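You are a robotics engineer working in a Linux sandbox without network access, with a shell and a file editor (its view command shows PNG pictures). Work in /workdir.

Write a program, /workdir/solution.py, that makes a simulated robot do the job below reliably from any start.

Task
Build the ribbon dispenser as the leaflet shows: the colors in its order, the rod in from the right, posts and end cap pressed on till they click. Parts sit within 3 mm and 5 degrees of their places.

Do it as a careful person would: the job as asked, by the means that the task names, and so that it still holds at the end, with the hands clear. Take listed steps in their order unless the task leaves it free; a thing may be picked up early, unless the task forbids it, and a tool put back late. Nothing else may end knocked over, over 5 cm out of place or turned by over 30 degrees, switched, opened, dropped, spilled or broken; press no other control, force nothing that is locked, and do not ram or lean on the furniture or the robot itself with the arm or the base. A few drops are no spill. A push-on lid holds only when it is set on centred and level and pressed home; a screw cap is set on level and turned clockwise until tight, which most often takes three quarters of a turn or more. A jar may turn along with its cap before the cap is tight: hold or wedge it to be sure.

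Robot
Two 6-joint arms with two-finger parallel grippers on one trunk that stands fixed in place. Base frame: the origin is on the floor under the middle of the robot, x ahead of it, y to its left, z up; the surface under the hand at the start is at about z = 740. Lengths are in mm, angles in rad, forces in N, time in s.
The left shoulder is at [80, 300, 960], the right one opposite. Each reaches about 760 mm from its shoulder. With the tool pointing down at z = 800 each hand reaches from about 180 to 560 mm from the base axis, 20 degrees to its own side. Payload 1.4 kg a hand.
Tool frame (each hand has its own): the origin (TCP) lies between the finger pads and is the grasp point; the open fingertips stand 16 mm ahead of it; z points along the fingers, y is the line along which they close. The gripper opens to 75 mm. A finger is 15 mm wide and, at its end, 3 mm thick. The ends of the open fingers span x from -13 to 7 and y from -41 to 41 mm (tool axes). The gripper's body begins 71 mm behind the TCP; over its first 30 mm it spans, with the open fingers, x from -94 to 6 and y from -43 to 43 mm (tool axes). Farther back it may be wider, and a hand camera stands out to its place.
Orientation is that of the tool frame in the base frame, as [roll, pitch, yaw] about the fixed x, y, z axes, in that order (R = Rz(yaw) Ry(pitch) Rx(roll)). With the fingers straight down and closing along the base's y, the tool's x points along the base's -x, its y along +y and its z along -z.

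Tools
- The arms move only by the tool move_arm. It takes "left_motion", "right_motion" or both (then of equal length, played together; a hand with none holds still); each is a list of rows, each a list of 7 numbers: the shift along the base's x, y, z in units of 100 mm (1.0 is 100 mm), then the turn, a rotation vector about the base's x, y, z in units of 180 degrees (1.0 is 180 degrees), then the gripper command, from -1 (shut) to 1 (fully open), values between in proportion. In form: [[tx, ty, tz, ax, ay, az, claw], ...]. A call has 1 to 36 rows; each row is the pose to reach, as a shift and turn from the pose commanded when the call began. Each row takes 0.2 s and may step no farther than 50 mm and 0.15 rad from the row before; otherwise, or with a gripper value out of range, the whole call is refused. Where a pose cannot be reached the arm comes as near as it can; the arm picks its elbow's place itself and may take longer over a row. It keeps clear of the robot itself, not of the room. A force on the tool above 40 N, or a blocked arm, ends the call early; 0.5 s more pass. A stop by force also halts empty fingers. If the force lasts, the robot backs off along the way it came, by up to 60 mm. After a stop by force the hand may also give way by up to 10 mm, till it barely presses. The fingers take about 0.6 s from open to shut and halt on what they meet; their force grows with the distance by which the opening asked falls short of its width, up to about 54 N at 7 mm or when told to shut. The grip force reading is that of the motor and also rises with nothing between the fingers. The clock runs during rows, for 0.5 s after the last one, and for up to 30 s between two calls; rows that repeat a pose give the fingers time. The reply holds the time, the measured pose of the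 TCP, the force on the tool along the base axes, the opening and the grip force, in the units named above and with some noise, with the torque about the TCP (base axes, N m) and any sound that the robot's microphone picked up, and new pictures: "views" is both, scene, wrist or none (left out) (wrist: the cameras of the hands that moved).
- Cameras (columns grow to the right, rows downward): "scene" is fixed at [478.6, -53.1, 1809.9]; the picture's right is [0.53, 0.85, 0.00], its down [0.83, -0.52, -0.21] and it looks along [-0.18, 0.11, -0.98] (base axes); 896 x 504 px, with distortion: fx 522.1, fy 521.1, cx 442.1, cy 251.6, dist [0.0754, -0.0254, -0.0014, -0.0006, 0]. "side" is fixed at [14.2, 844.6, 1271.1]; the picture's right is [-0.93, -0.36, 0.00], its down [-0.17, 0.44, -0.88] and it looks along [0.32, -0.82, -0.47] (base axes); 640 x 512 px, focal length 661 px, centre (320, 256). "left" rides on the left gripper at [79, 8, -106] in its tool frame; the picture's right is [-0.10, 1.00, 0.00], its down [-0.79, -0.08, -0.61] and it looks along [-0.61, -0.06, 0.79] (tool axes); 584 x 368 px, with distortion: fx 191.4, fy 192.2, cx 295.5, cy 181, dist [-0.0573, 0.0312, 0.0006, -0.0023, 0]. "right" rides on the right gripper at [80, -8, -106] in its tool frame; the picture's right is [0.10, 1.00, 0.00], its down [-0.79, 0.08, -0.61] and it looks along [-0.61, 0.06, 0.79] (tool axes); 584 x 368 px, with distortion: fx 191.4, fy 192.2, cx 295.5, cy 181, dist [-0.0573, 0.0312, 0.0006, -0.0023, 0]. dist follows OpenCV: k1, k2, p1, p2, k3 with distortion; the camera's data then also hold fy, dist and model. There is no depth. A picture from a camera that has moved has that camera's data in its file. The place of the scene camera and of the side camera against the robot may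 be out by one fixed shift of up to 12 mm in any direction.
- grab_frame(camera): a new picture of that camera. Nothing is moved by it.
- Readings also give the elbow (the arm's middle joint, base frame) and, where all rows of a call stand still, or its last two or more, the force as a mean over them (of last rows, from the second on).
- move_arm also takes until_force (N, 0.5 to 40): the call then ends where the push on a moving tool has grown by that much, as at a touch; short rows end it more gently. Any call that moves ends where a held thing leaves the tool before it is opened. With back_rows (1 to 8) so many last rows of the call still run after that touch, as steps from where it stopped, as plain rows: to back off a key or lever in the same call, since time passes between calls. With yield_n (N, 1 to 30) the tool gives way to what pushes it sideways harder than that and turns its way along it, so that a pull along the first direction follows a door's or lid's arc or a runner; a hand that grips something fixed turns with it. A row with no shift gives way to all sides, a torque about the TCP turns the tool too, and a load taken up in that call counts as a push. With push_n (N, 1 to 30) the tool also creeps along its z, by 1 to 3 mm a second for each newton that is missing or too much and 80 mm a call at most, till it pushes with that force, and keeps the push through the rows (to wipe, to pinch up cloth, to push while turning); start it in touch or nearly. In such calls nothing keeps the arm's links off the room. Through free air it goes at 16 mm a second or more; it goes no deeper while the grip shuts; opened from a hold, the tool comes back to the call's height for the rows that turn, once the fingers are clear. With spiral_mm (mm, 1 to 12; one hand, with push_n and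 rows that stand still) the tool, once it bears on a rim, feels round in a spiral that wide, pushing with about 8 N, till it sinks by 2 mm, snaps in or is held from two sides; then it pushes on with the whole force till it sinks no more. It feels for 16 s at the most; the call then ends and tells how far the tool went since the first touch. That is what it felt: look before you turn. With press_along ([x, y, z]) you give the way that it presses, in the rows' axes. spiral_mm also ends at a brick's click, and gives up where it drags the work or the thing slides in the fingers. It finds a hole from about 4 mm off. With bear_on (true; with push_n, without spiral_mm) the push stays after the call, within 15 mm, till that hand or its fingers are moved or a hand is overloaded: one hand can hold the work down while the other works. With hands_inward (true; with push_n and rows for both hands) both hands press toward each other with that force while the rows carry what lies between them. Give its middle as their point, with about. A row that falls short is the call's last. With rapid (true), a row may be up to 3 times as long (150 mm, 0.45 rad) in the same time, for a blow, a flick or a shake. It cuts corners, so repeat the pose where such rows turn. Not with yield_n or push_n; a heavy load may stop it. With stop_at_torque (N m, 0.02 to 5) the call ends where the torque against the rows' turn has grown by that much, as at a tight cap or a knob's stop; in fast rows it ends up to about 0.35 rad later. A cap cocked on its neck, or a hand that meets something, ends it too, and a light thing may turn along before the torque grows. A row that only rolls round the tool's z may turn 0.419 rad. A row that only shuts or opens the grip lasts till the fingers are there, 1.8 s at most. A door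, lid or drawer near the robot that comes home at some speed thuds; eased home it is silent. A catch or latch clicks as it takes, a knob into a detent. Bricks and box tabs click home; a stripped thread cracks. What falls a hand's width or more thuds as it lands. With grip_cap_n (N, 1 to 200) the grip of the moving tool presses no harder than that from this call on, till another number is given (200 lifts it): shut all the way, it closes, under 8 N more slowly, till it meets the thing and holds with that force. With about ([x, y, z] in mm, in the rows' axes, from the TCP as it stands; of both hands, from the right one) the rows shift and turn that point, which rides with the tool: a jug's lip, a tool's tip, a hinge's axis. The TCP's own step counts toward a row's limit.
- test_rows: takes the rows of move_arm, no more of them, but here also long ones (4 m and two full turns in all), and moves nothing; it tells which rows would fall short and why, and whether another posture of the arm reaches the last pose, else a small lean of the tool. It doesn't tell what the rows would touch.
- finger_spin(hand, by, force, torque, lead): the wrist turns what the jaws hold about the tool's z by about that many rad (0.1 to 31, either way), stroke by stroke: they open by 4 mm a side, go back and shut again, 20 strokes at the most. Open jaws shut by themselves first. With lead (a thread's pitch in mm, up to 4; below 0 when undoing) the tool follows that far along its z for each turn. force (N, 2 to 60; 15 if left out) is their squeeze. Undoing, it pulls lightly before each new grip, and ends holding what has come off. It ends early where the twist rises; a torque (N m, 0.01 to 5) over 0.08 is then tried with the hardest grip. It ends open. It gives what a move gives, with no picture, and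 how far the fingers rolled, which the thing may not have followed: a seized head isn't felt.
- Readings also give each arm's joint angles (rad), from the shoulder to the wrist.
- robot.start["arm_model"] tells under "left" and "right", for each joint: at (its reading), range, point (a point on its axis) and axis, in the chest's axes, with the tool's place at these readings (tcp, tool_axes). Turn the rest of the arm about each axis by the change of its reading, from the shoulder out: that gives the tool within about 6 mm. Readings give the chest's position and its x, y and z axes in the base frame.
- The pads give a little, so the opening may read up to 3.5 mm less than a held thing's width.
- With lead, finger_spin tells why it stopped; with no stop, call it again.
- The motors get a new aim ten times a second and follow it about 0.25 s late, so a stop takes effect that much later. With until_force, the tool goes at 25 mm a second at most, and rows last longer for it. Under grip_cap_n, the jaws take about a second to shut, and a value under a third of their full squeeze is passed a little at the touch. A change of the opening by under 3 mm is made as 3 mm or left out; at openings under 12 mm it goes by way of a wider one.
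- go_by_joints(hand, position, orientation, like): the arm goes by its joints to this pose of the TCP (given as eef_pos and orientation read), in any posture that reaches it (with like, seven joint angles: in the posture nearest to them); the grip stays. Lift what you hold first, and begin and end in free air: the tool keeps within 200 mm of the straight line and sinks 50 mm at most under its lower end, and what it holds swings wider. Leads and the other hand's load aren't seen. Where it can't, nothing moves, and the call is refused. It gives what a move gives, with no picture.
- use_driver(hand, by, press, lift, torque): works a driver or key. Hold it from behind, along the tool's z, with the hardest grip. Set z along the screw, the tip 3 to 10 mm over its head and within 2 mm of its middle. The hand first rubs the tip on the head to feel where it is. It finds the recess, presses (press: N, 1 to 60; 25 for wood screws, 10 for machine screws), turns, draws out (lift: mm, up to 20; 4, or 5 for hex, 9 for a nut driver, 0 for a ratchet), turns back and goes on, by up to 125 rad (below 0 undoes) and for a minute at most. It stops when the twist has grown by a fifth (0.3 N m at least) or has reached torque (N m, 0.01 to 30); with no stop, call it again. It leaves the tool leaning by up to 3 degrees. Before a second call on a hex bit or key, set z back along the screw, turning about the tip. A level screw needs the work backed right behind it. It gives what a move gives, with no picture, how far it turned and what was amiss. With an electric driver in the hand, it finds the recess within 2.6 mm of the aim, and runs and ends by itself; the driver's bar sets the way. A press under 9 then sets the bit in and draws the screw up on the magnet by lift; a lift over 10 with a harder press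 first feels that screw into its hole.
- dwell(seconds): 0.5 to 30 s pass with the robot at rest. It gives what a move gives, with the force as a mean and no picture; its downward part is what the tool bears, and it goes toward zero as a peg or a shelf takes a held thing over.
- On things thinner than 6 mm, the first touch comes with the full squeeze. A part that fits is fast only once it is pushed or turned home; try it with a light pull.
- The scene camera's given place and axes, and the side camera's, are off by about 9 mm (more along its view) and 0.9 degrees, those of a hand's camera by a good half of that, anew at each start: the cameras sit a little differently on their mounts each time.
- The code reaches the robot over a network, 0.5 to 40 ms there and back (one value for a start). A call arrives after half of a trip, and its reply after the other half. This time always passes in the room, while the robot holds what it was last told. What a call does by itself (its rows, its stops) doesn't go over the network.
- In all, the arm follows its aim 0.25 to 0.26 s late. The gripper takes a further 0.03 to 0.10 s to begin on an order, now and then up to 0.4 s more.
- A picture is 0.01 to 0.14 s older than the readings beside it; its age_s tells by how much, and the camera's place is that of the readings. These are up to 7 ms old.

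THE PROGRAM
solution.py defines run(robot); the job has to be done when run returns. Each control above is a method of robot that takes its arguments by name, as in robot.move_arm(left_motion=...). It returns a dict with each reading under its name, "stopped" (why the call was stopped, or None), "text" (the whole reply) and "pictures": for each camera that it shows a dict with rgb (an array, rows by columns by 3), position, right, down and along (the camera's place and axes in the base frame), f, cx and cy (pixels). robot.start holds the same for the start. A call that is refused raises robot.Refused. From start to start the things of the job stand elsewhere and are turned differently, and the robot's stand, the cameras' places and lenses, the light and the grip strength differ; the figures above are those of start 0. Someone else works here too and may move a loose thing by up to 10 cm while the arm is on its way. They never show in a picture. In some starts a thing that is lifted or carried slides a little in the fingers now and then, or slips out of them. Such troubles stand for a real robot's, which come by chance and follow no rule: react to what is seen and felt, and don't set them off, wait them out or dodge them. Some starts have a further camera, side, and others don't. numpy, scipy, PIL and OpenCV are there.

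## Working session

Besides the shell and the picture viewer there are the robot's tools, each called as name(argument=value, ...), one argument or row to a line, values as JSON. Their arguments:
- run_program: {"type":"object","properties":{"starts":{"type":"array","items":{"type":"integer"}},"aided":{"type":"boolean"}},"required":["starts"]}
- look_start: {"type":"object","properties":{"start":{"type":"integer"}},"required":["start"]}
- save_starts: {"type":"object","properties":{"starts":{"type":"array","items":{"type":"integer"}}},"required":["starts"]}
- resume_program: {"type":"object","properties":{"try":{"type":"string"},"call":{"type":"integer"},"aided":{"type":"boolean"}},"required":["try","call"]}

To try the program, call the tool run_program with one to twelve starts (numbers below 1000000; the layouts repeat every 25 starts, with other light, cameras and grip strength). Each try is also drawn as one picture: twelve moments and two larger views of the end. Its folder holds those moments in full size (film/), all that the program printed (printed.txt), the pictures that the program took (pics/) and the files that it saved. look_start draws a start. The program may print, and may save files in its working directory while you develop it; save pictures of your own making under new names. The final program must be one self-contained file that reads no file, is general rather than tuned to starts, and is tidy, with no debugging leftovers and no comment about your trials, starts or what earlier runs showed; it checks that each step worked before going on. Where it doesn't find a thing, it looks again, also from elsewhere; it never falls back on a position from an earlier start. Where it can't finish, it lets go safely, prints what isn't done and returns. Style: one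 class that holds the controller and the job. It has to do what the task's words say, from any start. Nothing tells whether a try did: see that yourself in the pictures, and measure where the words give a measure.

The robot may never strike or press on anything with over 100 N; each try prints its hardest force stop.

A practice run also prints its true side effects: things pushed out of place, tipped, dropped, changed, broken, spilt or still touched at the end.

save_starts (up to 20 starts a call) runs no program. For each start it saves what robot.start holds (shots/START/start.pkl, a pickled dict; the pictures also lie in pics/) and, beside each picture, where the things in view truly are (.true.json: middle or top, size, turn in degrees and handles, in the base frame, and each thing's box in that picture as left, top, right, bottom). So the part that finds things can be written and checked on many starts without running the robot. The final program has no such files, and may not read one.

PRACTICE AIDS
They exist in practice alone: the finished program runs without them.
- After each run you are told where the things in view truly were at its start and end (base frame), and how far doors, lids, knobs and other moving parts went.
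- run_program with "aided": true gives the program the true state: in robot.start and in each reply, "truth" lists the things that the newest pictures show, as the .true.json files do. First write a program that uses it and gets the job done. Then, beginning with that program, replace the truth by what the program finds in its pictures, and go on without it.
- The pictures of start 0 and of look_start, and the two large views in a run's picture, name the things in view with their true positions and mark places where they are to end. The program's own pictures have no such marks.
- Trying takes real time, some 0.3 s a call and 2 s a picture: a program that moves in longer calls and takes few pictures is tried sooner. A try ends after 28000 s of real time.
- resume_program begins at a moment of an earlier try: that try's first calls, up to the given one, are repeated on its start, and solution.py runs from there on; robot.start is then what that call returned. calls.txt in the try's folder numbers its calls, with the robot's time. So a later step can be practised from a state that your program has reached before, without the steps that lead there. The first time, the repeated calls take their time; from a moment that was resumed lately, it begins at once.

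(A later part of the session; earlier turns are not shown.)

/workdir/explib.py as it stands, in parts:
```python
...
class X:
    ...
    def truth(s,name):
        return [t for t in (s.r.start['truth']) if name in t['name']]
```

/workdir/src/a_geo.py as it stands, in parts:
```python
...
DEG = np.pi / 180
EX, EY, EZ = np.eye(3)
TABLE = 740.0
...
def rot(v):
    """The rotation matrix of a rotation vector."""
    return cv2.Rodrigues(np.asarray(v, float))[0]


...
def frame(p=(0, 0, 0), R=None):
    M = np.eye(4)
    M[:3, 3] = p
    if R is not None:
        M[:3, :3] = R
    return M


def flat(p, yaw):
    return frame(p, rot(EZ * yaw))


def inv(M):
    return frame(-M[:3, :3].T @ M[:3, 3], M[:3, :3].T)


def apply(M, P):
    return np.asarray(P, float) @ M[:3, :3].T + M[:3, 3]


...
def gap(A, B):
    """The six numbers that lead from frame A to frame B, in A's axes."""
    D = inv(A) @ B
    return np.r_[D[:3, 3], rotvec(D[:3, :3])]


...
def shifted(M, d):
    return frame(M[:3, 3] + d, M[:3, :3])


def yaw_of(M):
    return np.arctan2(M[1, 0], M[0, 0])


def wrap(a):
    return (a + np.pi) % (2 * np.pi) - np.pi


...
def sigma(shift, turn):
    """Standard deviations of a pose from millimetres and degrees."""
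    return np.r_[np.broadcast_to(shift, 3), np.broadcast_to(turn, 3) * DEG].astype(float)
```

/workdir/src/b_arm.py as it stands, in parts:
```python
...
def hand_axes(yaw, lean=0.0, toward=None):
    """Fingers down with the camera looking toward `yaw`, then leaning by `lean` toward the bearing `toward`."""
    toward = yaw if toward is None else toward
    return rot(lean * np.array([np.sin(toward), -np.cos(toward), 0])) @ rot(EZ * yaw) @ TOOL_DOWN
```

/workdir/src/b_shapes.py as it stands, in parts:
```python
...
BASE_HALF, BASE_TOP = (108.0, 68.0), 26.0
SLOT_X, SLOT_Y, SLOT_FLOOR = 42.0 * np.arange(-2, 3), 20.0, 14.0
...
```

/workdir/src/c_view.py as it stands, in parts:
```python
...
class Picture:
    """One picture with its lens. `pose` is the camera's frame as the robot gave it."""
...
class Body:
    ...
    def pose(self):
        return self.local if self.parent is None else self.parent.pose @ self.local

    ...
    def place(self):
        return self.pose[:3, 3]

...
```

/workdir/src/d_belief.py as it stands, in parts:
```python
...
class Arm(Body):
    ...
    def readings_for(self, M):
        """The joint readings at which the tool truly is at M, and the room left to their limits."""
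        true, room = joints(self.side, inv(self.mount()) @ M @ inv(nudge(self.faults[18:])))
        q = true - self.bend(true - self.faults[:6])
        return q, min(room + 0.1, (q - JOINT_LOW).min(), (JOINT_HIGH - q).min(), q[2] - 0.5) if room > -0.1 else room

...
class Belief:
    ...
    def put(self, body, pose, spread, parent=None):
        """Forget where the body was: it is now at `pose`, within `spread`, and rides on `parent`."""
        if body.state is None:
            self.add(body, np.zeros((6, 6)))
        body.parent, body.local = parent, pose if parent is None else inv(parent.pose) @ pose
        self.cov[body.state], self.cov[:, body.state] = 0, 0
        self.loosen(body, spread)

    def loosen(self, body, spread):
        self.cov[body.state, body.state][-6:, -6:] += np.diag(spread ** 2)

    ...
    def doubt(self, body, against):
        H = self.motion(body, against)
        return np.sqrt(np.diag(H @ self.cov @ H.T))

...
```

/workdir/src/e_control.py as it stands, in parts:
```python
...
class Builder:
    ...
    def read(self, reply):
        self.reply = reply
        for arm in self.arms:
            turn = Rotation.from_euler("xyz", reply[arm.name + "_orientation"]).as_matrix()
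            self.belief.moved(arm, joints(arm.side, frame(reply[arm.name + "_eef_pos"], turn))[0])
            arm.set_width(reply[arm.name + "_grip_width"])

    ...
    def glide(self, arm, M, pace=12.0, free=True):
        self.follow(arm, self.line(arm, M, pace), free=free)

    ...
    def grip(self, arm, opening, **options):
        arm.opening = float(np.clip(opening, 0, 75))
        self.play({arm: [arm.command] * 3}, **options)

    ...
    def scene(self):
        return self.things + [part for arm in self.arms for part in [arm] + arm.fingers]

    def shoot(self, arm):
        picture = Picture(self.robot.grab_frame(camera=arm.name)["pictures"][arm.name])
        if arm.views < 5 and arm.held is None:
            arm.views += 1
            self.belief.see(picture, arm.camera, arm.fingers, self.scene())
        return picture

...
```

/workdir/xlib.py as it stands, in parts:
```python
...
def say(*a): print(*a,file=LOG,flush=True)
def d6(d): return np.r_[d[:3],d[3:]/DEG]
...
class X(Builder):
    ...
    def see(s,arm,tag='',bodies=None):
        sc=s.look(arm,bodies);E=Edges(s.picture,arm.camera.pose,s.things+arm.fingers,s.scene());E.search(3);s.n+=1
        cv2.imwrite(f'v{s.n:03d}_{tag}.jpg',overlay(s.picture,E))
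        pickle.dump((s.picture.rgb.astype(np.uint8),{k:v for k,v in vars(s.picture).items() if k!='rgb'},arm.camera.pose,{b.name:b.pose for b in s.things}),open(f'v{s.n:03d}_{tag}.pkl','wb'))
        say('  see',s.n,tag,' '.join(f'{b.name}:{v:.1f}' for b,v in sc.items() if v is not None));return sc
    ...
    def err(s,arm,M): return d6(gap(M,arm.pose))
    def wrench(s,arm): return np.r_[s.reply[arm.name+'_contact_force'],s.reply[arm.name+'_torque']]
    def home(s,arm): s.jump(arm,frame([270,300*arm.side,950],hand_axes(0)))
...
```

```bash
cd /workdir && cat src/e_control.py xlib.py x2.py dev.py mk.sh
```

```text
# ---------------------------------------------------------------- the controller and the job

class Halt(Exception):
    """A move did not go as planned."""


class Builder:
    """Moves the arms, keeps track of the parts and builds the dispenser."""

    def __init__(self, robot):
        self.robot, self.belief = robot, Belief()
        self.left, self.right = self.arms = Arm("left", 1), Arm("right", -1)
        self.things = []
        for arm in self.arms:
            self.belief.add(arm, arm.prior())
            arm.lag = np.outer((-1, 1), (0.004, 0.011, 0.009, 0.005, 0.005, 0.004))
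            arm.opening, arm.views = 75.0, 0
        self.read(robot.start)
        for arm in self.arms:
            arm.command = arm.q.copy()
            mount = inv(chain(arm.side, arm.q)[0]) @ Picture(robot.start["pictures"][arm.name]).pose
            arm.mount_read = mount
            self.belief.put(arm.camera, arm.pose @ mount, sigma((4.5, 4.5, 8), 0.4), arm)

    # ------------------------------------------------------------ moving

    def read(self, reply):
        self.reply = reply
        for arm in self.arms:
            turn = Rotation.from_euler("xyz", reply[arm.name + "_orientation"]).as_matrix()
            self.belief.moved(arm, joints(arm.side, frame(reply[arm.name + "_eef_pos"], turn))[0])
            arm.set_width(reply[arm.name + "_grip_width"])

    def play(self, aims, step=40.0, **options):
        """Command lists of joint angles, one list for each moving arm, in rows of at most `step` mm."""
        count = max(len(path) for path in aims.values())
        paths = {arm: [arm.command] + list(path) + [path[-1]] * (count - len(path)) for arm, path in aims.items()}
        rows = {arm: [] for arm in aims}
        for k in range(count):
            moves = [gap(chain(arm.side, path[k])[0], chain(arm.side, path[k + 1])[0]) for arm, path in paths.items()]
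            cuts = int(max(1, *(np.ceil(max(np.linalg.norm(d[:3]) / step, np.linalg.norm(d[3:]) / 0.11)) for d in moves)))
            for arm, path in paths.items():
                rows[arm] += list(np.linspace(path[k], path[k + 1], cuts + 1)[1:])
        for first in range(0, len(rows[arm]), 24):
            motions = {}
            for arm in aims:
                begin, motion = chain(arm.side, arm.command)[0], []
                for arm.command in rows[arm][first:first + 24]:
                    M = chain(arm.side, arm.command)[0]
                    turn = rotvec(M[:3, :3] @ begin[:3, :3].T)
                    motion.append(np.r_[(M - begin)[:3, 3] / 100, turn / np.pi, arm.opening / 37.5 - 1].tolist())
                motions[arm.name + "_motion"] = motion
            self.read(self.robot.move_arm(views="none", **motions, **options))
            if self.reply["stopped"] or "out of reach" in self.reply["text"]:
                raise Halt(self.reply["stopped"] or "a pose was out of reach")

    def lead(self, arm, path):
        """Commands that take the readings along a path of joint angles, in spite of the joints' friction."""
        lag, last, aims = arm.command - arm.q, arm.q, []
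        for q in path:
            share = np.clip(np.abs(q - last) / 0.003, 0, 1)
            lag = lag + share * (np.where(q > last, arm.lag[1], arm.lag[0]) - lag)
            aims.append(q + lag)
            last = q
        return aims

    def follow(self, arm, path, step=40.0, free=True):
        """Go along a path of joint angles. In free air, learn how far each joint rests behind its command."""
        last = path[-1] - (path[-2] if len(path) > 1 else arm.q)
        aims = self.lead(arm, path)
        self.play({arm: aims + aims[-1:]}, step)
        if free:
            sure = np.flatnonzero(np.abs(last) > 0.004)
            way = (last[sure] > 0).astype(int)
            arm.lag[way, sure] += 0.4 * (np.clip(arm.command - arm.q, -0.03, 0.03)[sure] - arm.lag[way, sure])

    def line(self, arm, M, pace, begin=None):
        """The joint angles along the straight way of the tool to frame M."""
        begin = arm.pose if begin is None else begin
        shift, turn = M[:3, 3] - begin[:3, 3], rotvec(M[:3, :3] @ begin[:3, :3].T)
        count = int(max(1, np.ceil(np.linalg.norm(shift) / pace), np.ceil(np.linalg.norm(turn) / 0.1)))
        return [arm.readings_for(frame(begin[:3, 3] + t * shift, rot(t * turn) @ begin[:3, :3]))[0]
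                for t in np.arange(1, count + 1) / count]

    def glide(self, arm, M, pace=12.0, free=True):
        self.follow(arm, self.line(arm, M, pace), free=free)

    def jump(self, arm, M):
        """Go to a frame by the robot's own way, after which the command is known again."""
        arm.command = joints(arm.side, M)[0]
        turn = Rotation.from_matrix(M[:3, :3]).as_euler("xyz")
        self.read(self.robot.go_by_joints(hand=arm.name, position=M[:3, 3].tolist(), orientation=turn.tolist()))

    def grip(self, arm, opening, **options):
        arm.opening = float(np.clip(opening, 0, 75))
        self.play({arm: [arm.command] * 3}, **options)

    # ------------------------------------------------------------ looking

    def scene(self):
        return self.things + [part for arm in self.arms for part in [arm] + arm.fingers]

    def shoot(self, arm):
        picture = Picture(self.robot.grab_frame(camera=arm.name)["pictures"][arm.name])
        if arm.views < 5 and arm.held is None:
            arm.views += 1
            self.belief.see(picture, arm.camera, arm.fingers, self.scene())
        return picture

    def look(self, arm, bodies=None):
        """Fit things to a new picture from a hand's camera; gives the share of each one's edges that was found."""
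        picture = self.shoot(arm)
        self.picture = picture
        return {body: self.belief.see(picture, arm.camera, [body], self.scene()) for body in bodies or self.things}
import pickle,time,traceback
np.set_printoptions(precision=2,suppress=True,linewidth=170)
LOG=open('log.txt','w')
def say(*a): print(*a,file=LOG,flush=True)
def d6(d): return np.r_[d[:3],d[3:]/DEG]
def overlay(pic,E,k=2.5):
    im=cv2.resize(pic.rgb[...,::-1].astype(np.uint8),None,fx=k,fy=k,interpolation=cv2.INTER_CUBIC)
    o,s=E.match(np.zeros(len(E.pixel)),1.0)
    for p,ss in zip(E.pixel,s):
        q=(p+.5)*k-.5
        cv2.circle(im,tuple(np.round(q*16).astype(int)),14,(0,255,0) if ss>.5 else (0,200,255) if ss>.15 else (0,0,255),-1,cv2.LINE_AA,4)
    return im
class X(Builder):
    def setup(s):
        truth=s.robot.start['truth'];tb={t['name']:t for t in truth};B=s.belief;W=s.W={};s.n=0
        fl=lambda t:flat([*t['centre'][:2],TABLE],t['yaw']*DEG)
        def add(n,sh,M,sg,p=None):
            W[n]=Body(n,sh);B.put(W[n],M if p is None else p.pose@M,sg,p);s.things.append(W[n]);return W[n]
        F=sigma((2,2,.1),(.03,.03,1))
        add('base',base_shape(),fl(tb['dispenser base']),F);rb=add('rb',rod_board_shape(),fl(tb['dark guide bar'])@frame([0,-5,0]),F)
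        ds=[t for t in truth if 'divider' in t['name']];c=np.mean([t['centre'] for t in ds],0)
        sb=add('sb',spool_board_shape(),flat([c[0],c[1],TABLE],ds[0]['yaw']*DEG)@frame([0,-RACK_Y,0]),F)
        for i,x in enumerate(RACK_X): add(f'd{i}',divider_shape(),frame([x,RACK_Y,39]),sigma((.3,.5,.1),(.1,.5,.3)),sb)
        for x,c in zip(NEST_X,('yellow','purple','pink','green')): add(c,spool_shape(c),frame([x,NEST_Y,NEST_Z]),sigma(.5,(0,.5,.5)),sb)
        add('rod',rod_shape(),frame(ROD_REST),sigma(.5,(0,.3,.3)),rb);add('bar',bar_shape(),frame(BAR_REST),sigma(.5,.3),rb);add('cap',cap_shape(),frame(CAP_REST),sigma(.5,(0,1,1)),rb)
        for i,t in enumerate([t for t in truth if 'post' in t['name']]):
            add(f'p{i}',post_shape(),frame(t['centre'],rot(EZ*t['yaw']*DEG)@rot(EX*(90 if t['tilt']>45 else 0)*DEG)),sigma(1,(2,2,0)))
    def see(s,arm,tag='',bodies=None):
        sc=s.look(arm,bodies);E=Edges(s.picture,arm.camera.pose,s.things+arm.fingers,s.scene());E.search(3);s.n+=1
        cv2.imwrite(f'v{s.n:03d}_{tag}.jpg',overlay(s.picture,E))
        pickle.dump((s.picture.rgb.astype(np.uint8),{k:v for k,v in vars(s.picture).items() if k!='rgb'},arm.camera.pose,{b.name:b.pose for b in s.things}),open(f'v{s.n:03d}_{tag}.pkl','wb'))
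        say('  see',s.n,tag,' '.join(f'{b.name}:{v:.1f}' for b,v in sc.items() if v is not None));return sc
    def over(s,arm,M,z=880):
        up=lambda A:frame([*A[:2,3],max(z,A[2,3])],A[:3,:3])
        assert arm.readings_for(M)[1]>0,('reach',M,arm.readings_for(M))
        a=s.line(arm,up(arm.pose),30);q=arm.readings_for(up(M))[0]
        s.follow(arm,a+list(np.linspace(a[-1],q,4)[1:])+s.line(arm,M,20,up(M)))
    def err(s,arm,M): return d6(gap(M,arm.pose))
    def wrench(s,arm): return np.r_[s.reply[arm.name+'_contact_force'],s.reply[arm.name+'_torque']]
    def home(s,arm): s.jump(arm,frame([270,300*arm.side,950],hand_axes(0)))
def run(robot):
    x=X(robot)
    try: x.setup();main(x)
    except Exception: say(traceback.format_exc());print(traceback.format_exc()[-600:]);say(x.reply['text'])
def main(x):
    L,R=x.arms;W=x.W;base=W['base'];B=x.belief
    for a in x.arms: x.home(a);x.see(a,'home')
    for a in(R,L):
        for yaw,lean in((0,15),(-50*a.side,25)):
            x.over(a,frame(base.place+[20,40*a.side,110],hand_axes(yaw*DEG,lean*DEG)));x.see(a,'cal')
        if a is R: x.over(a,frame([330,200*a.side,900],hand_axes(0)));x.home(a)
    a=L
    import re
    C=chain(1,a.command)[0]
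    for lean in(0,30):
      for y in(300,100,0):
        out=[]
        for X_ in(200,240,280,300,320,340,360,400):
            lo=None
            zs=list(range(800,660,-5));R_=hand_axes(0,lean*DEG)
            rows=[np.r_[(np.array([X_,y,z])-C[:3,3])/100,rotvec(R_@C[:3,:3].T)/np.pi,1].tolist() for z in zs]
            t=x.robot.test_rows(left_motion=rows)['text'];m=re.search(r'row (\d+)',t)
            out.append((X_,zs[int(m.group(1))-1] if m else None,'body' in t))
        say(lean,y,out)
    say(t)
    x.grip(a,48);x.see(a,'b')
    byaw=yaw_of(base.pose);turn=wrap(-np.pi/2-byaw);say('turn',turn/DEG)
    yaw=wrap(byaw+np.pi/2)
    G=lambda:frame(apply(base.pose,[-21,5,26+16+1.]),hand_axes(yaw,10*DEG))
    x.over(a,shifted(G(),[0,0,15]));x.see(a,'b');x.glide(a,G(),5);say('at',x.err(a,G()));x.see(a,'b');x.grip(a,0);say('width',a.width,x.reply['left_grip_force']);x.see(a,'b')
    rel=inv(base.pose)@a.pose;B.put(base,base.pose,sigma(1,1),a);a.held=base
    goal=flat([390,40,TABLE],-np.pi/2);say(a.readings_for(goal@rel))
    x.glide(a,goal@rel,10,False);say('turned',x.err(a,goal@rel),x.wrench(a),a.width);x.see(a,'t');say(d6(gap(goal,base.pose)))
    x.grip(a,48);a.held=None;B.put(base,flat([*base.place[:2],TABLE],yaw_of(base.pose)),sigma((3,3,.1),(.03,.03,2)));x.glide(a,shifted(a.pose,[0,0,60]));x.see(a,'t');say(d6(gap(goal,base.pose)))
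    # divider
    d=W['d4'];G=lambda:d.pose@frame([0,2,22],hand_axes(np.pi/2,15*DEG))
    x.grip(a,26);x.over(a,shifted(G(),[0,0,35]));x.see(a,'d');x.glide(a,G(),8);say('at',x.err(a,G()));x.see(a,'d');x.grip(a,0);say('width',a.width,x.reply['left_grip_force'])
    def snap(b):
        M=inv(a.pose)@b.pose;n=M[:3,0];t=EY*np.sign(n[1]);M[:3,:3]=rot(np.cross(n,t))@M[:3,:3];M[1,3]=0;return a.pose@M
    B.put(d,snap(d),sigma((.5,1,1),(1,.5,.5)),a);a.held=d;x.glide(a,shifted(a.pose,[0,0,60]),8);x.see(a,'held');say('in hand',d6(gap(np.eye(4),inv(d.local))))
    def goal(k,off): return base.pose@frame([SLOT_X[k]+off[0],SLOT_Y+off[1],BASE_TOP+31+off[2]])
    tool=lambda g:g@inv(d.local)
    rel=lambda k:d6(gap(goal(k,(0,0,0)),d.pose))
    bot=lambda k:apply(inv(goal(k,(0,0,-31))),apply(d.pose,[0,0,-31]))
    x.over(a,tool(goal(2,(0,0,25))));x.see(a,'held')
    x.over(R,frame(base.place+[-20,-90,45],hand_axes(80*DEG,35*DEG)));x.see(R,'obs');say(rel(2),B.doubt(d,base))
    x.glide(a,tool(goal(2,(0,0,5))),5);x.see(a,'held');say(rel(2));x.see(R,'obs');say(rel(2),B.doubt(d,base))
    for off in[(0,0),(0,0),(1,0),(-1,0),(0,1),(0,-1),(2,0),(-2,0),(0,2),(0,-2),(3,0),(0,3),(0,0),(0,0)]:
        x.glide(a,tool(goal(2,(*off,4))),5);b0=bot(2)
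        x.glide(a,tool(goal(2,(*off,-1.5))),2,False);b1=bot(2)
        x.glide(a,tool(goal(2,(*off,-8))),2,False);b2=bot(2)
        say(off,b0,b1,b2,rel(2)[3:],x.wrench(a)[:3])
        B.loosen(base,sigma((1,1,0),(0,0,.5)));x.see(R,'in',[base,d]);say('   ',bot(2))
        x.glide(a,tool(goal(2,(0,0,10))),4,False);B.loosen(base,sigma((1,1,0),(0,0,.5)));B.loosen(d,sigma(.2,.3));x.see(a,'out',[base,d])
    x.glide(a,tool(goal(2,(0,0,3))),5)
    r=x.robot.move_arm(left_motion=[[0,0,0,0,0,0,-1]]*3,push_n=8,spiral_mm=4,press_along=[0,0,-1],views='none');say(r['text']);x.read(r);say(bot(2))
    B.loosen(base,sigma((2,2,0),(0,0,1)));B.loosen(d,sigma(1,1));x.see(R,'in',[base,d]);say('   ',bot(2),rel(2))
    r=x.robot.move_arm(left_motion=[[0,0,0,0,0,0,-.5]]*4+[[0,0,.1*k,0,0,0,-.5] for k in range(1,7)],views='none');x.read(r);say(a.place)
    B.put(d,goal(2,(0,0,-12)),sigma((1,1,3),2),base);a.held=None;x.see(R,'end');say(d.local)
import glob,pickle,json,sys,time
for f in sorted(glob.glob('/workdir/src/[a-d]_*.py')): exec(compile(open(f).read(),f,'exec'))
from mont import mont
np.set_printoptions(precision=2,suppress=True,linewidth=170)
def load(run): return pickle.load(open(glob.glob(f'/workdir/runs/{run}*/log.pkl')[0],'rb'))
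def rpose(r,h): return frame(r[h+'_eef_pos'],Rotation.from_euler('xyz',r[h+'_orientation']).as_matrix())
def d6(d): return np.r_[d[:3],d[3:]/DEG]
def jac(pic,eye,E,bodies,variables,cam):
    """normal displacement per unit of each variable's 6 numbers"""
    X=np.zeros((len(E.point),3))
    for k,b in enumerate(bodies): X[E.body==k]=apply(b.pose,E.point[E.body==k])
    Q=apply(inv(eye),X)
    G=np.stack([np.sum((pic.pixels(Q+0.01*eye[i,:3])-pic.pixels(Q))*E.normal,1)/0.01 for i in range(3)],1)
    J=[]
    for v in variables:
        s=np.array([v in b.line() for b in bodies],float)[E.body]-(v in cam.line())
        M=v.pose
        J.append(s[:,None]*np.c_[G@M[:3,:3],np.cross(X-M[:3,3],G)@M[:3,:3]])
    return np.hstack(J),G,X
def fit(views,priors,reaches=(20,10,5,3,3),extra=None):
    """views: list of (pic,cam,bodies,scene[,setup]); priors: {body:sigma6}"""
    V=list(priors);sig=np.concatenate([np.maximum(priors[v],1e-6) for v in V]);tot=np.zeros(len(sig))
    for reach in reaches:
        Es=[];Js=[]
        for pic,cam,bodies,scene in views:
            E=Edges(pic,cam.pose,bodies,scene);E.search(reach);Es.append(E);J,E.G,E.X=jac(pic,cam.pose,E,bodies,V,cam);Js.append(J)
        d=np.zeros(len(sig))
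        for w in np.geomspace(reach/1.5,max(reach/5,0.7),5):
            A=np.diag(1/sig**2);b=-tot/sig**2
            for E,J in zip(Es,Js):
                o,s=E.match(J@d,w);W=s*E.trust*np.minimum(E.contrast/4,1)/w**2
                A=A+J.T@(J*W[:,None]);b=b+J.T@(W*o);E.res=o-J@d;E.suit=s
            d=np.linalg.solve(A,b)
        tot+=d
        for i,v in enumerate(V): v.local=v.local@nudge(d[6*i:6*i+6])
    return Es
def overlay(pic,E,k=2.5,crop=None):
    im=cv2.resize(pic.rgb[...,::-1].astype(np.uint8),None,fx=k,fy=k,interpolation=cv2.INTER_CUBIC)
    o,s=E.match(np.zeros(len(E.pixel)),1.0)
    for p,n,oo,ss in zip(E.pixel,E.normal,o,s):
        q=(p+.5)*k-.5
        cv2.circle(im,tuple(np.round(q*16).astype(int)),16,(0,255,0) if ss>.5 else (0,200,255) if ss>.15 else (0,0,255),-1,cv2.LINE_AA,4)
    if crop: im=im[int(crop[1]*k):int(crop[3]*k),int(crop[0]*k):int(crop[2]*k)]
    return im
AX=lambda yaw,tilt: rot(EZ*yaw*DEG)
def world(truth):
    tb={t['name']:t for t in truth};W={}
    def fl(t): return flat([*t['centre'][:2],TABLE],t['yaw']*DEG)
    W['base']=Body('base',base_shape(),fl(tb['dispenser base']))
    bar=tb['dark guide bar'];rb=Body('rb',rod_board_shape(),fl(bar)@frame([0,-5,0]));W['rb']=rb
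    ds=[t for t in truth if 'divider' in t['name']];c=np.mean([t['centre'] for t in ds],0)
    sb=Body('sb',spool_board_shape(),flat([c[0],c[1],TABLE],ds[0]['yaw']*DEG)@frame([0,-RACK_Y,0]));W['sb']=sb
    for i,x in enumerate(RACK_X): W[f'd{i}']=Body(f'd{i}',divider_shape(),frame([x,RACK_Y,39]),sb)
    for x,c in zip(NEST_X,('yellow','purple','pink','green')): W[c]=Body(c,spool_shape(c),frame([x,NEST_Y,NEST_Z]),sb)
    W['rod']=Body('rod',rod_shape(),frame(ROD_REST),rb);W['bar']=Body('bar',bar_shape(),frame(BAR_REST),rb);W['cap']=Body('cap',cap_shape(),frame(CAP_REST),rb)
    return W
def plot(series,w=300,h=220,title=''):
    """series: list of (x,y[,style]) -> image"""
    im=np.full((h,w,3),255,np.uint8);X=np.concatenate([s[0] for s in series]);Y=np.concatenate([s[1] for s in series])
    x0,x1,y0,y1=X.min(),X.max()+1e-9,Y.min(),Y.max()+1e-9
    f=lambda x,y:(int(35+(x-x0)/(x1-x0)*(w-45)),int(h-20-(y-y0)/(y1-y0)*(h-40)))
    if y0<0<y1: cv2.line(im,f(x0,0),f(x1,0),(200,200,200))
    if x0<0<x1: cv2.line(im,f(0,y0),f(0,y1),(200,200,200))
    for s,c in zip(series,itertools.cycle([(200,0,0),(0,0,220),(0,150,0),(150,0,150),(0,150,200),(0,0,0)])):
        P=[f(x,y) for x,y in zip(s[0],s[1])]
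        for p in P: cv2.circle(im,p,2,c,-1)
        if len(s)<3: cv2.polylines(im,[np.array(P)],False,c)
    for t,p in((f'{y1:.3g}',(0,22)),(f'{y0:.3g}',(0,h-22)),(f'{x0:.3g}',(30,h-4)),(f'{x1:.3g}',(w-40,h-4)),(title,(60,12))): cv2.putText(im,t,p,0,.38,(0,0,0))
    return im
S={'left':1,'right':-1}
#!/bin/sh
cat src/*.py xlib.py $1 > solution.py && python3 -c "import ast;ast.parse(open('solution.py').read())"
```

View /workdir/runs/008_start23/film.png

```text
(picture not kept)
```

```bash
cd /workdir && ls runs/008_start23 | head -30; ls runs/008_start23/film; cat mont.py crop.py zoom.py; cat runs/008_start23/calls.txt | head -50
```

```text
calls.txt
film
film.png
log.txt
pics
printed.txt
solution.py
v001_home.jpg
v001_home.pkl
v002_home.jpg
v002_home.pkl
v003_cal.jpg
v003_cal.pkl
v004_cal.jpg
v004_cal.pkl
v005_cal.jpg
v005_cal.pkl
v006_cal.jpg
v006_cal.pkl
v007_b.jpg
v007_b.pkl
v008_b.jpg
v008_b.pkl
v009_b.jpg
v009_b.pkl
v010_b.jpg
v010_b.pkl
v011_t.jpg
v011_t.pkl
v012_t.jpg
00_0s.png
01_13s.png
02_26s.png
03_40s.png
04_54s.png
05_66s.png
06_82s.png
07_93s.png
08_104s.png
09_118s.png
10_132s.png
11_155s.png
import sys,cv2,numpy as np
def mont(ims,cols,out,s=1):
    ims=[cv2.imread(i) if isinstance(i,str) else i for i in ims]
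    if s!=1: ims=[cv2.resize(i,None,fx=s,fy=s,interpolation=cv2.INTER_CUBIC if s>1 else cv2.INTER_AREA) for i in ims]
    h=max(i.shape[0] for i in ims);w=max(i.shape[1] for i in ims)
    ims=[cv2.copyMakeBorder(i,0,h-i.shape[0],0,w-i.shape[1],cv2.BORDER_CONSTANT) for i in ims]
    while len(ims)%cols: ims.append(np.zeros_like(ims[0]))
    cv2.imwrite(out,np.vstack([np.hstack(ims[i:i+cols]) for i in range(0,len(ims),cols)]))
if __name__=='__main__':
    mont(sys.argv[4:],int(sys.argv[1]),sys.argv[3],float(sys.argv[2]))
import sys,cv2
def crop(path,x0,y0,x1,y1,s,out,rot=0):
    im=cv2.imread(path)[y0:y1,x0:x1]
    im=cv2.resize(im,None,fx=s,fy=s,interpolation=cv2.INTER_CUBIC)
    if rot: im=cv2.rotate(im,cv2.ROTATE_180)
    cv2.imwrite(out,im)
if __name__=='__main__':
    a=sys.argv
    crop(a[1],*map(int,a[2:6]),float(a[6]),a[7],len(a)>8)
from dev import *
def loadv(f):
    rgb,v,cam,W=pickle.load(open(f,'rb'));p=Picture.__new__(Picture);vars(p).update(v);p.rgb=rgb.astype(np.float32);return p,cam,W
def zoom(f,point,half,px=380,gamma=1):
    p,cam,W=loadv(f);X=apply(inv(cam),point(W));z=unit(X);x=unit(np.cross([0,1,0],z));y=np.cross(z,x)
    g=np.linspace(-half,half,px);P=X+g[None,:,None]*x+g[:,None,None]*y
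    im=cv2.remap(p.rgb,p.pixels(P).astype(np.float32),None,cv2.INTER_CUBIC).clip(0,255)[...,::-1]
    return (255*(im/255)**gamma).astype(np.uint8)
if __name__=='__main__':
    fs=sorted(glob.glob('runs/005*/v*.pkl'));ims=[]
    for f in fs:
        t=f.split('_')[-1][:-4]
        if t=='close': ims+=[zoom(f,lambda W:apply(W['base'],[0,20,26]),65)]
        if t in('p0','p1','cap'): ims.append(zoom(f,lambda W:W[t][:3,3],24))
    mont(ims,3,'tmp/a.png')
1 0.9 s go_by_joints
2 0.9 s grab_frame
3 2.1 s go_by_joints
4 2.1 s grab_frame
5 6.0 s move_arm
6 6.0 s grab_frame
7 9.5 s move_arm
8 9.5 s grab_frame
9 13.0 s move_arm
10 13.9 s go_by_joints
11 17.0 s move_arm
12 17.0 s grab_frame
13 20.5 s move_arm
14 20.5 s grab_frame
15 20.6 s test_rows
16 20.6 s test_rows
17 20.6 s test_rows
18 20.6 s test_rows
19 20.6 s test_rows
20 20.6 s test_rows
21 20.6 s test_rows
22 20.7 s test_rows
23 20.7 s test_rows
24 20.7 s test_rows
25 20.7 s test_rows
26 20.7 s test_rows
27 20.7 s test_rows
28 20.7 s test_rows
29 20.7 s test_rows
30 20.7 s test_rows
31 20.7 s test_rows
32 20.7 s test_rows
33 20.7 s test_rows
34 20.7 s test_rows
35 20.8 s test_rows
36 20.8 s test_rows
37 20.8 s test_rows
38 20.8 s test_rows
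39 20.8 s test_rows
40 20.8 s test_rows
41 20.8 s test_rows
42 20.8 s test_rows
43 20.8 s test_rows
44 20.8 s test_rows
45 20.8 s test_rows
46 20.8 s test_rows
47 20.8 s test_rows
48 20.8 s test_rows
49 20.8 s test_rows
50 20.8 s test_rows
```

```bash
cd /workdir && rm -f tmp/a.png && python3 mont.py 2 0.5 tmp/a.png runs/008_start23/v007_b.jpg runs/008_start23/v008_b.jpg runs/008_start23/v010_b.jpg runs/008_start23/v012_t.jpg
```

```text
(no output)
```

View /workdir/tmp/a.png

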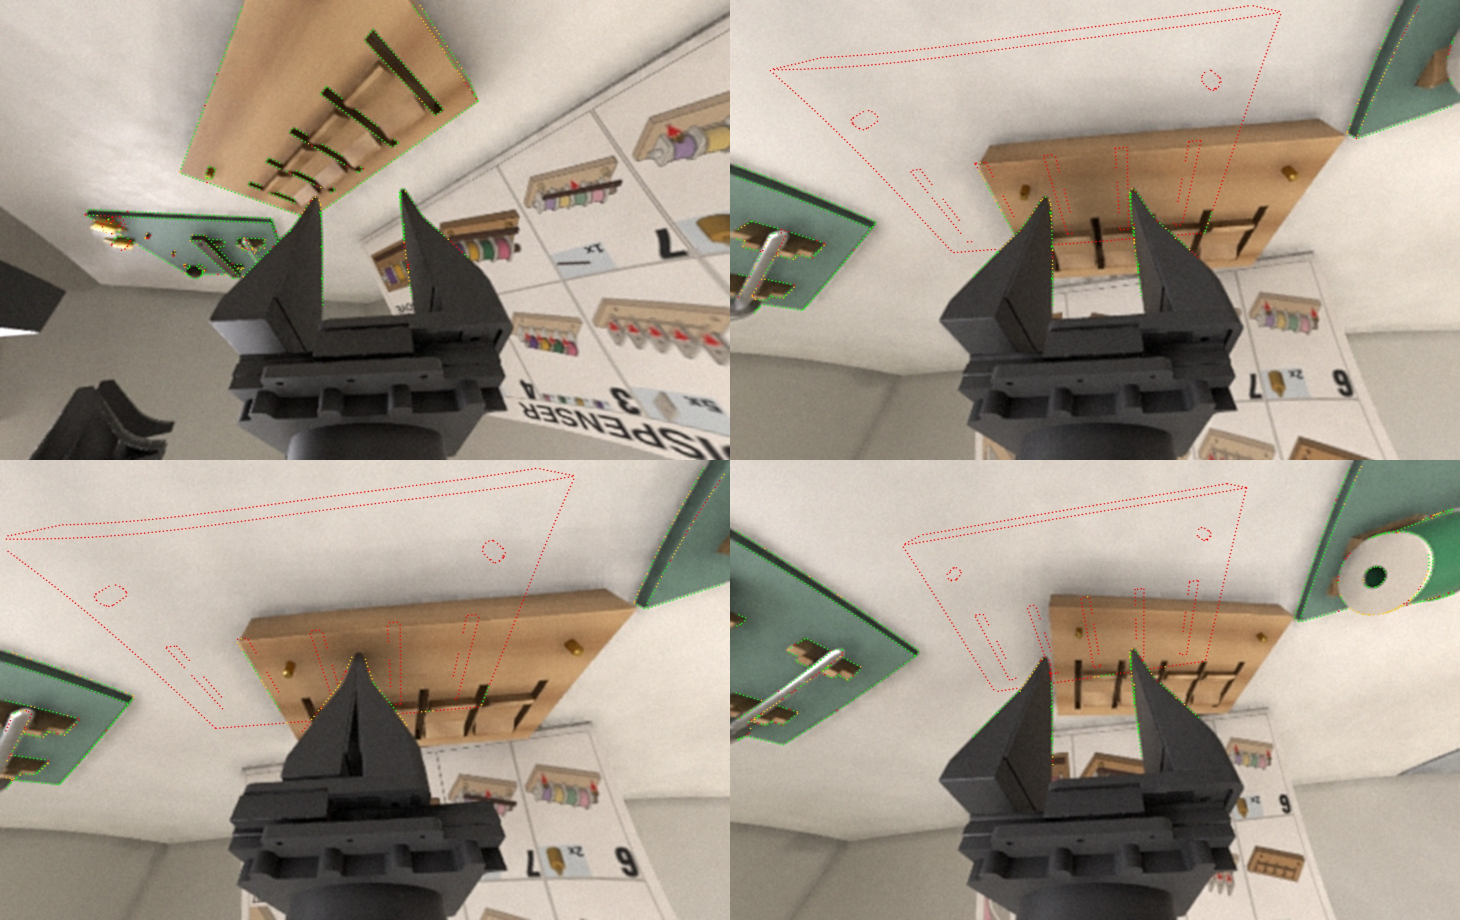

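```bash
cd /workdir && python3 - <<'E'
s=open('xlib.py').read()
s=s.replace("    def over(s,arm,M,z=880):","""    def shoot(s,arm):
        r=s.robot.grab_frame(camera=arm.name);s.truth={t['name']:t for t in r.get('truth',[])};s.truths=r.get('truth',[])
        picture=Picture(r['pictures'][arm.name])
        if arm.views<5 and arm.held is None:
            arm.views+=1;s.belief.see(picture,arm.camera,arm.fingers,s.scene())
        return picture
    def sure(s,arm,tag='',bodies=None):
        sc=s.see(arm,tag,bodies);b=s.W['base']
        if (sc.get(b) or 0)<.45 and 'dispenser base' in s.truth:
            t=s.truth['dispenser base'];say('  RESEED',t['centre'],t['yaw'])
            s.belief.put(b,flat([*t['centre'][:2],TABLE],t['yaw']*DEG),sigma((3,3,.1),(.03,.03,1.5)));s.see(arm,tag,[b]);return False
        return True
    def tr(s,*names): return [(t['name'][:9],t['centre'],t.get('yaw'),t.get('tilt')) for t in s.truths if any(n in t['name'] for n in names)]
    def over(s,arm,M,z=880):""")
open('xlib.py','w').write(s)
E
cat > x4.py <<'E'
def main(x):
    L,R=x.arms;W=x.W;base=W['base'];B=x.belief
    for a in x.arms: x.home(a);x.see(a,'home')
    for a in(R,L):
        for yaw,lean in((0,15),(-50*a.side,25)):
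            x.over(a,frame(base.place+[20,40*a.side,110],hand_axes(yaw*DEG,lean*DEG)));x.sure(a,'cal')
        if a is R: x.over(a,frame([330,200*a.side,900],hand_axes(0)));x.home(a)
    a=L
    x.grip(a,48)
    G=lambda:frame(apply(base.pose,[-21,1,26+16+1.]),hand_axes(wrap(yaw_of(base.pose)+np.pi/2),10*DEG))
    for k in range(3):
        x.over(a,shifted(G(),[0,0,20]))
        if x.sure(a,'b',[base]): break
    x.glide(a,G(),5);say('at',x.err(a,G()));x.sure(a,'b',[base]);x.grip(a,0);say('width',a.width,x.reply['left_grip_force']);x.see(a,'b',[base])
    rel=inv(base.pose)@a.pose;B.put(base,base.pose,sigma(1,1),a);a.held=base
    goal=flat([390,40,TABLE],-np.pi/2);say(a.readings_for(goal@rel))
    x.glide(a,goal@rel,10,False);say('turned',x.err(a,goal@rel),x.wrench(a),a.width);x.see(a,'t',[base]);say(d6(gap(goal,base.pose)),x.tr('base'))
    x.grip(a,48);a.held=None;B.put(base,flat([*base.place[:2],TABLE],yaw_of(base.pose)),sigma((3,3,.1),(.03,.03,2)));x.glide(a,shifted(a.pose,[0,0,60]));x.sure(a,'t');say(d6(gap(goal,base.pose)))
    # divider
    d=W['d4'];G=lambda:d.pose@frame([0,2,22],hand_axes(np.pi/2,15*DEG))
    x.grip(a,26);x.over(a,shifted(G(),[0,0,35]));x.see(a,'d');x.glide(a,G(),8);say('at',x.err(a,G()));x.see(a,'d');x.grip(a,0);say('width',a.width,x.reply['left_grip_force'])
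    def snap(b):
        M=inv(a.pose)@b.pose;n=M[:3,0];t=EY*np.sign(n[1]);M[:3,:3]=rot(np.cross(n,t))@M[:3,:3];M[1,3]=0;return a.pose@M
    B.put(d,snap(d),sigma((.5,1,1),(1,.5,.5)),a);a.held=d;x.glide(a,shifted(a.pose,[0,0,60]),8);x.see(a,'held');say('in hand',d6(gap(np.eye(4),inv(d.local))))
    def goal(k,off): return base.pose@frame([SLOT_X[k]+off[0],SLOT_Y+off[1],BASE_TOP+31+off[2]])
    tool=lambda g:g@inv(d.local)
    rel=lambda k:d6(gap(goal(k,(0,0,0)),d.pose))
    bot=lambda k:apply(inv(goal(k,(0,0,-31))),apply(d.pose,[0,0,-31]))
    x.over(a,tool(goal(2,(0,0,25))));x.sure(a,'held',[base,d])
    x.over(R,frame(base.place+[-20,-90,45],hand_axes(80*DEG,35*DEG)));x.sure(R,'obs',[base,d]);say(rel(2),B.doubt(d,base))
    x.glide(a,tool(goal(2,(0,0,5))),5);x.see(a,'held',[base,d]);say(rel(2));x.see(R,'obs',[base,d]);say(rel(2),B.doubt(d,base))
    for off in[(0,0),(0,0),(1,0),(-1,0),(0,1),(0,-1),(2,0),(-2,0),(0,2),(0,-2),(3,0),(0,3),(0,0),(0,0)]:
        x.glide(a,tool(goal(2,(*off,4))),5);b0=bot(2)
        x.glide(a,tool(goal(2,(*off,-1.5))),2,False);b1=bot(2)
        x.glide(a,tool(goal(2,(*off,-8))),2,False);b2=bot(2)
        say(off,b0,b1,b2,rel(2)[3:],x.wrench(a)[:3])
        B.loosen(base,sigma((1,1,0),(0,0,.5)));x.see(R,'in',[base,d]);say('   ',bot(2))
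        x.glide(a,tool(goal(2,(0,0,10))),4,False);B.loosen(base,sigma((1,1,0),(0,0,.5)));B.loosen(d,sigma(.2,.3));x.sure(a,'out',[base,d])
    x.glide(a,tool(goal(2,(0,0,3))),5)
    r=x.robot.move_arm(left_motion=[[0,0,0,0,0,0,-1]]*3,push_n=8,spiral_mm=4,press_along=[0,0,-1],views='none');say(r['text']);x.read(r);say(bot(2))
    B.loosen(base,sigma((2,2,0),(0,0,1)));B.loosen(d,sigma(1,1));x.see(R,'in',[base,d]);say('   ',bot(2),rel(2))
    r=x.robot.move_arm(left_motion=[[0,0,0,0,0,0,-.5]]*4+[[0,0,.1*k,0,0,0,-.5] for k in range(1,7)],views='none');x.read(r);say(a.place)
    B.put(d,goal(2,(0,0,-12)),sigma((1,1,3),2),base);a.held=None;x.see(R,'end',[base,d]);say(d.local,x.tr('base','divider'))
E
./mk.sh x4.py
```

```text
(no output)
```

run_program(
  starts=[23],
  aided=true,
)

```text
start 23: the program ran to its end; ended at 30 s after 22 calls; force stops 0; side effects: ribbon base is still touched; picture: runs/009_start23/film.png
truly, at the start (base frame, mm): dispenser base middle [401.0, 89.0, 758.0], turned -100.0 degrees; white divider middle [235.0, 471.0, 779.0], turned -79.0 degrees; white divider middle [243.0, 426.0, 779.0], turned -79.0 degrees; white divider middle [252.0, 380.0, 779.0], turned -79.0 degrees; white divider middle [261.0, 335.0, 779.0], turned -79.0 degrees; white divider middle [269.0, 290.0, 779.0], turned -79.0 degrees; pink ribbon spool middle [372.0, 371.0, 776.0], turned 11.0 degrees; green ribbon spool middle [384.0, 308.0, 776.0], turned 11.0 degrees; yellow ribbon spool middle [348.0, 496.0, 776.0], turned 11.0 degrees; purple ribbon spool middle [360.0, 433.0, 776.0], turned 11.0 degrees; spool rod middle [434.0, -232.0, 764.0], turned -156.0 degrees; dark guide bar middle [374.0, -257.0, 760.0], turned -66.0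 degrees; rod end cap middle [334.0, -356.0, 759.0], turned 24.0 degrees; brass guide post middle [241.0, -189.0, 756.0], turned -20.0 degrees; brass guide post middle [240.0, -244.0, 756.0], turned 167.0 degrees; rod board middle [369.0, -259.0, 752.0], turned -66.0 degrees
truly, at the end (base frame, mm): dispenser base middle [401.0, 89.0, 758.0], turned -100.0 degrees; white divider middle [235.0, 471.0, 779.0], turned -79.0 degrees; white divider middle [243.0, 426.0, 779.0], turned -79.0 degrees; white divider middle [252.0, 380.0, 779.0], turned -79.0 degrees; white divider middle [261.0, 335.0, 779.0], turned -79.0 degrees; white divider middle [269.0, 290.0, 779.0], turned -79.0 degrees; pink ribbon spool middle [372.0, 371.0, 776.0], turned 11.0 degrees; green ribbon spool middle [384.0, 308.0, 776.0], turned 11.0 degrees; yellow ribbon spool middle [348.0, 496.0, 776.0], turned 11.0 degrees; purple ribbon spool middle [360.0, 433.0, 776.0], turned 11.0 degrees; spool rod middle [434.0, -232.0, 764.0], turned -156.0 degrees; dark guide bar middle [374.0, -257.0, 760.0], turned -66.0 degrees; rod end cap middle [334.0, -356.0, 759.0], turned 24.0 degrees; brass guide post middle [241.0, -189.0, 756.0], turned -20.0 degrees; brass guide post middle [240.0, -244.0, 756.0], turned 167.0 degrees; rod board middle [369.0, -259.0, 752.0], turned -66.0 degrees
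t',[base]);say(d6(gap(goal,base.pose)),x.tr('base'))
    ~~~~~~~^^^^^^^^^^^^^^^^^^^^^
  File "solution.py", line 780, in glide
    self.follow(arm, self.line(arm, M, pace), free=free)
    ~~~~~~~~~~~^^^^^^^^^^^^^^^^^^^^^^^^^^^^^^^^^^^^^^^^^
  File "solution.py", line 765, in follow
    self.play({arm: aims + aims[-1:]}, step)
    ~~~~~~~~~^^^^^^^^^^^^^^^^^^^^^^^^^^^^^^^
  File "solution.py", line 749, in play
    raise Halt(self.reply["stopped"] or "a pose was out of reach")
<run_path>.Halt: stopped in row 4 (left hand): the held thing left the tool; the commanded pose is now the measured one
```

```bash
cd /workdir && head -40 runs/009_start23/log.txt | cut -c1-220; rm -f tmp/a.png; python3 mont.py 2 0.5 tmp/a.png $(ls runs/009_start23/v*.jpg | tail -4)
```

```text
  see 1 home base:0.9 rb:0.9 sb:0.9 d0:0.8 d1:0.9 d2:0.8 d3:0.9 d4:0.9 yellow:0.8 purple:0.7 pink:0.7 green:0.7 rod:0.8
  see 2 home base:0.8 rb:0.9 sb:0.9 green:0.7 rod:0.9 bar:1.0 cap:1.0 p0:0.2 p1:0.1
  see 3 cal base:0.9 rb:0.9 sb:0.9 green:0.6 rod:0.7
  see 4 cal base:0.9 sb:0.9 d0:0.0 d4:0.6 yellow:0.5 purple:0.7 pink:0.8 green:0.7
  see 5 cal base:1.0 rb:0.9 sb:0.9 green:0.6
  see 6 cal base:0.9 rb:0.8 rod:0.6 bar:0.7 cap:0.9 p0:0.4 p1:0.2
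  see 7 b base:0.8
at [-0.81  0.23 -5.35  0.26  0.13 -0.04]
  see 8 b base:0.8
width 31.7 50.9
  see 9 b base:0.8
(array([-0.61,  0.69,  1.66,  0.62,  0.06, -0.53]), np.float64(0.9115440262770739))
Traceback (most recent call last):
  File "solution.py", line 864, in run
    try: x.setup();main(x)
                   ~~~~^^^
  File "solution.py", line 882, in main
    x.glide(a,goal@rel,10,False);say('turned',x.err(a,goal@rel),x.wrench(a),a.width);x.see(a,'t',[base]);say(d6(gap(goal,base.pose)),x.tr('base'))
    ~~~~~~~^^^^^^^^^^^^^^^^^^^^^
  File "solution.py", line 780, in glide
    self.follow(arm, self.line(arm, M, pace), free=free)
    ~~~~~~~~~~~^^^^^^^^^^^^^^^^^^^^^^^^^^^^^^^^^^^^^^^^^
  File "solution.py", line 765, in follow
    self.play({arm: aims + aims[-1:]}, step)
    ~~~~~~~~~^^^^^^^^^^^^^^^^^^^^^^^^^^^^^^^
  File "solution.py", line 749, in play
    raise Halt(self.reply["stopped"] or "a pose was out of reach")
<run_path>.Halt: stopped in row 4 (left hand): the held thing left the tool; the commanded pose is now the measured one

time_s: 29.8
left_eef_pos: [395.4, 76.2, 790.4]
left_orientation: [-3.119, 0.183, 3.007]
left_contact_force: [-1.2, 1.2, 2.0]
left_torque: [0.01, 0.02, -0.01]
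left_grip_width: 0.0
left_grip_force: 37.0
left_joint angles: [0.565, 0.674, 0.0, 1.684, 0.606, 1.625, 0.424]
left_elbow: [216.1, 200.9, 1165.9]
right_eef_pos: [271.8, -300.9, 949.4]
right_orientation: [-3.138, 0.002, 3.14]
```

View /workdir/tmp/a.png

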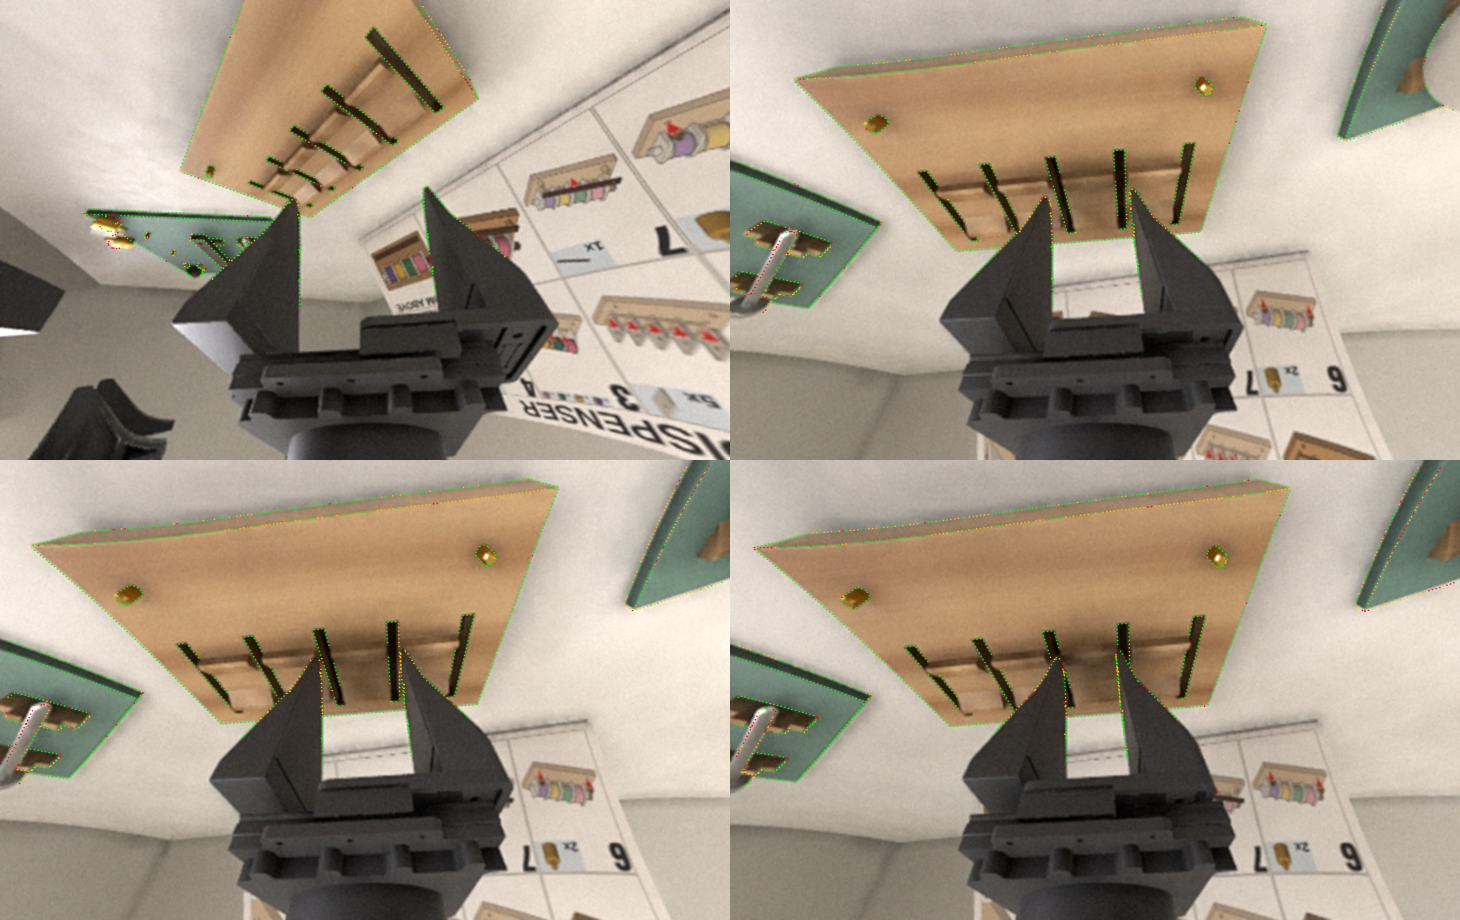

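```bash
cd /workdir && python3 - <<'E'
s=open('x4.py').read()
s=s.replace("x.grip(a,48)\n    G=","x.grip(a,39)\n    G=").replace("[-21,1,26+16+1.]","[-21,18,26+16-7.]").replace("shifted(G(),[0,0,20])","shifted(G(),[0,0,24])")
s=s.replace("    x.glide(a,G(),5);say('at',x.err(a,G()));x.sure(a,'b'","    x.glide(a,shifted(G(),[0,0,10]),5);say('pre',x.err(a,G()));x.sure(a,'b',[base]);x.glide(a,G(),3,False);say('at',x.err(a,G()));x.sure(a,'b'")
s=s.replace("x.grip(a,48);a.held=None","x.grip(a,39);a.held=None")
open('x4.py','w').write(s)
E
./mk.sh x4.py
```

```text
(no output)
```

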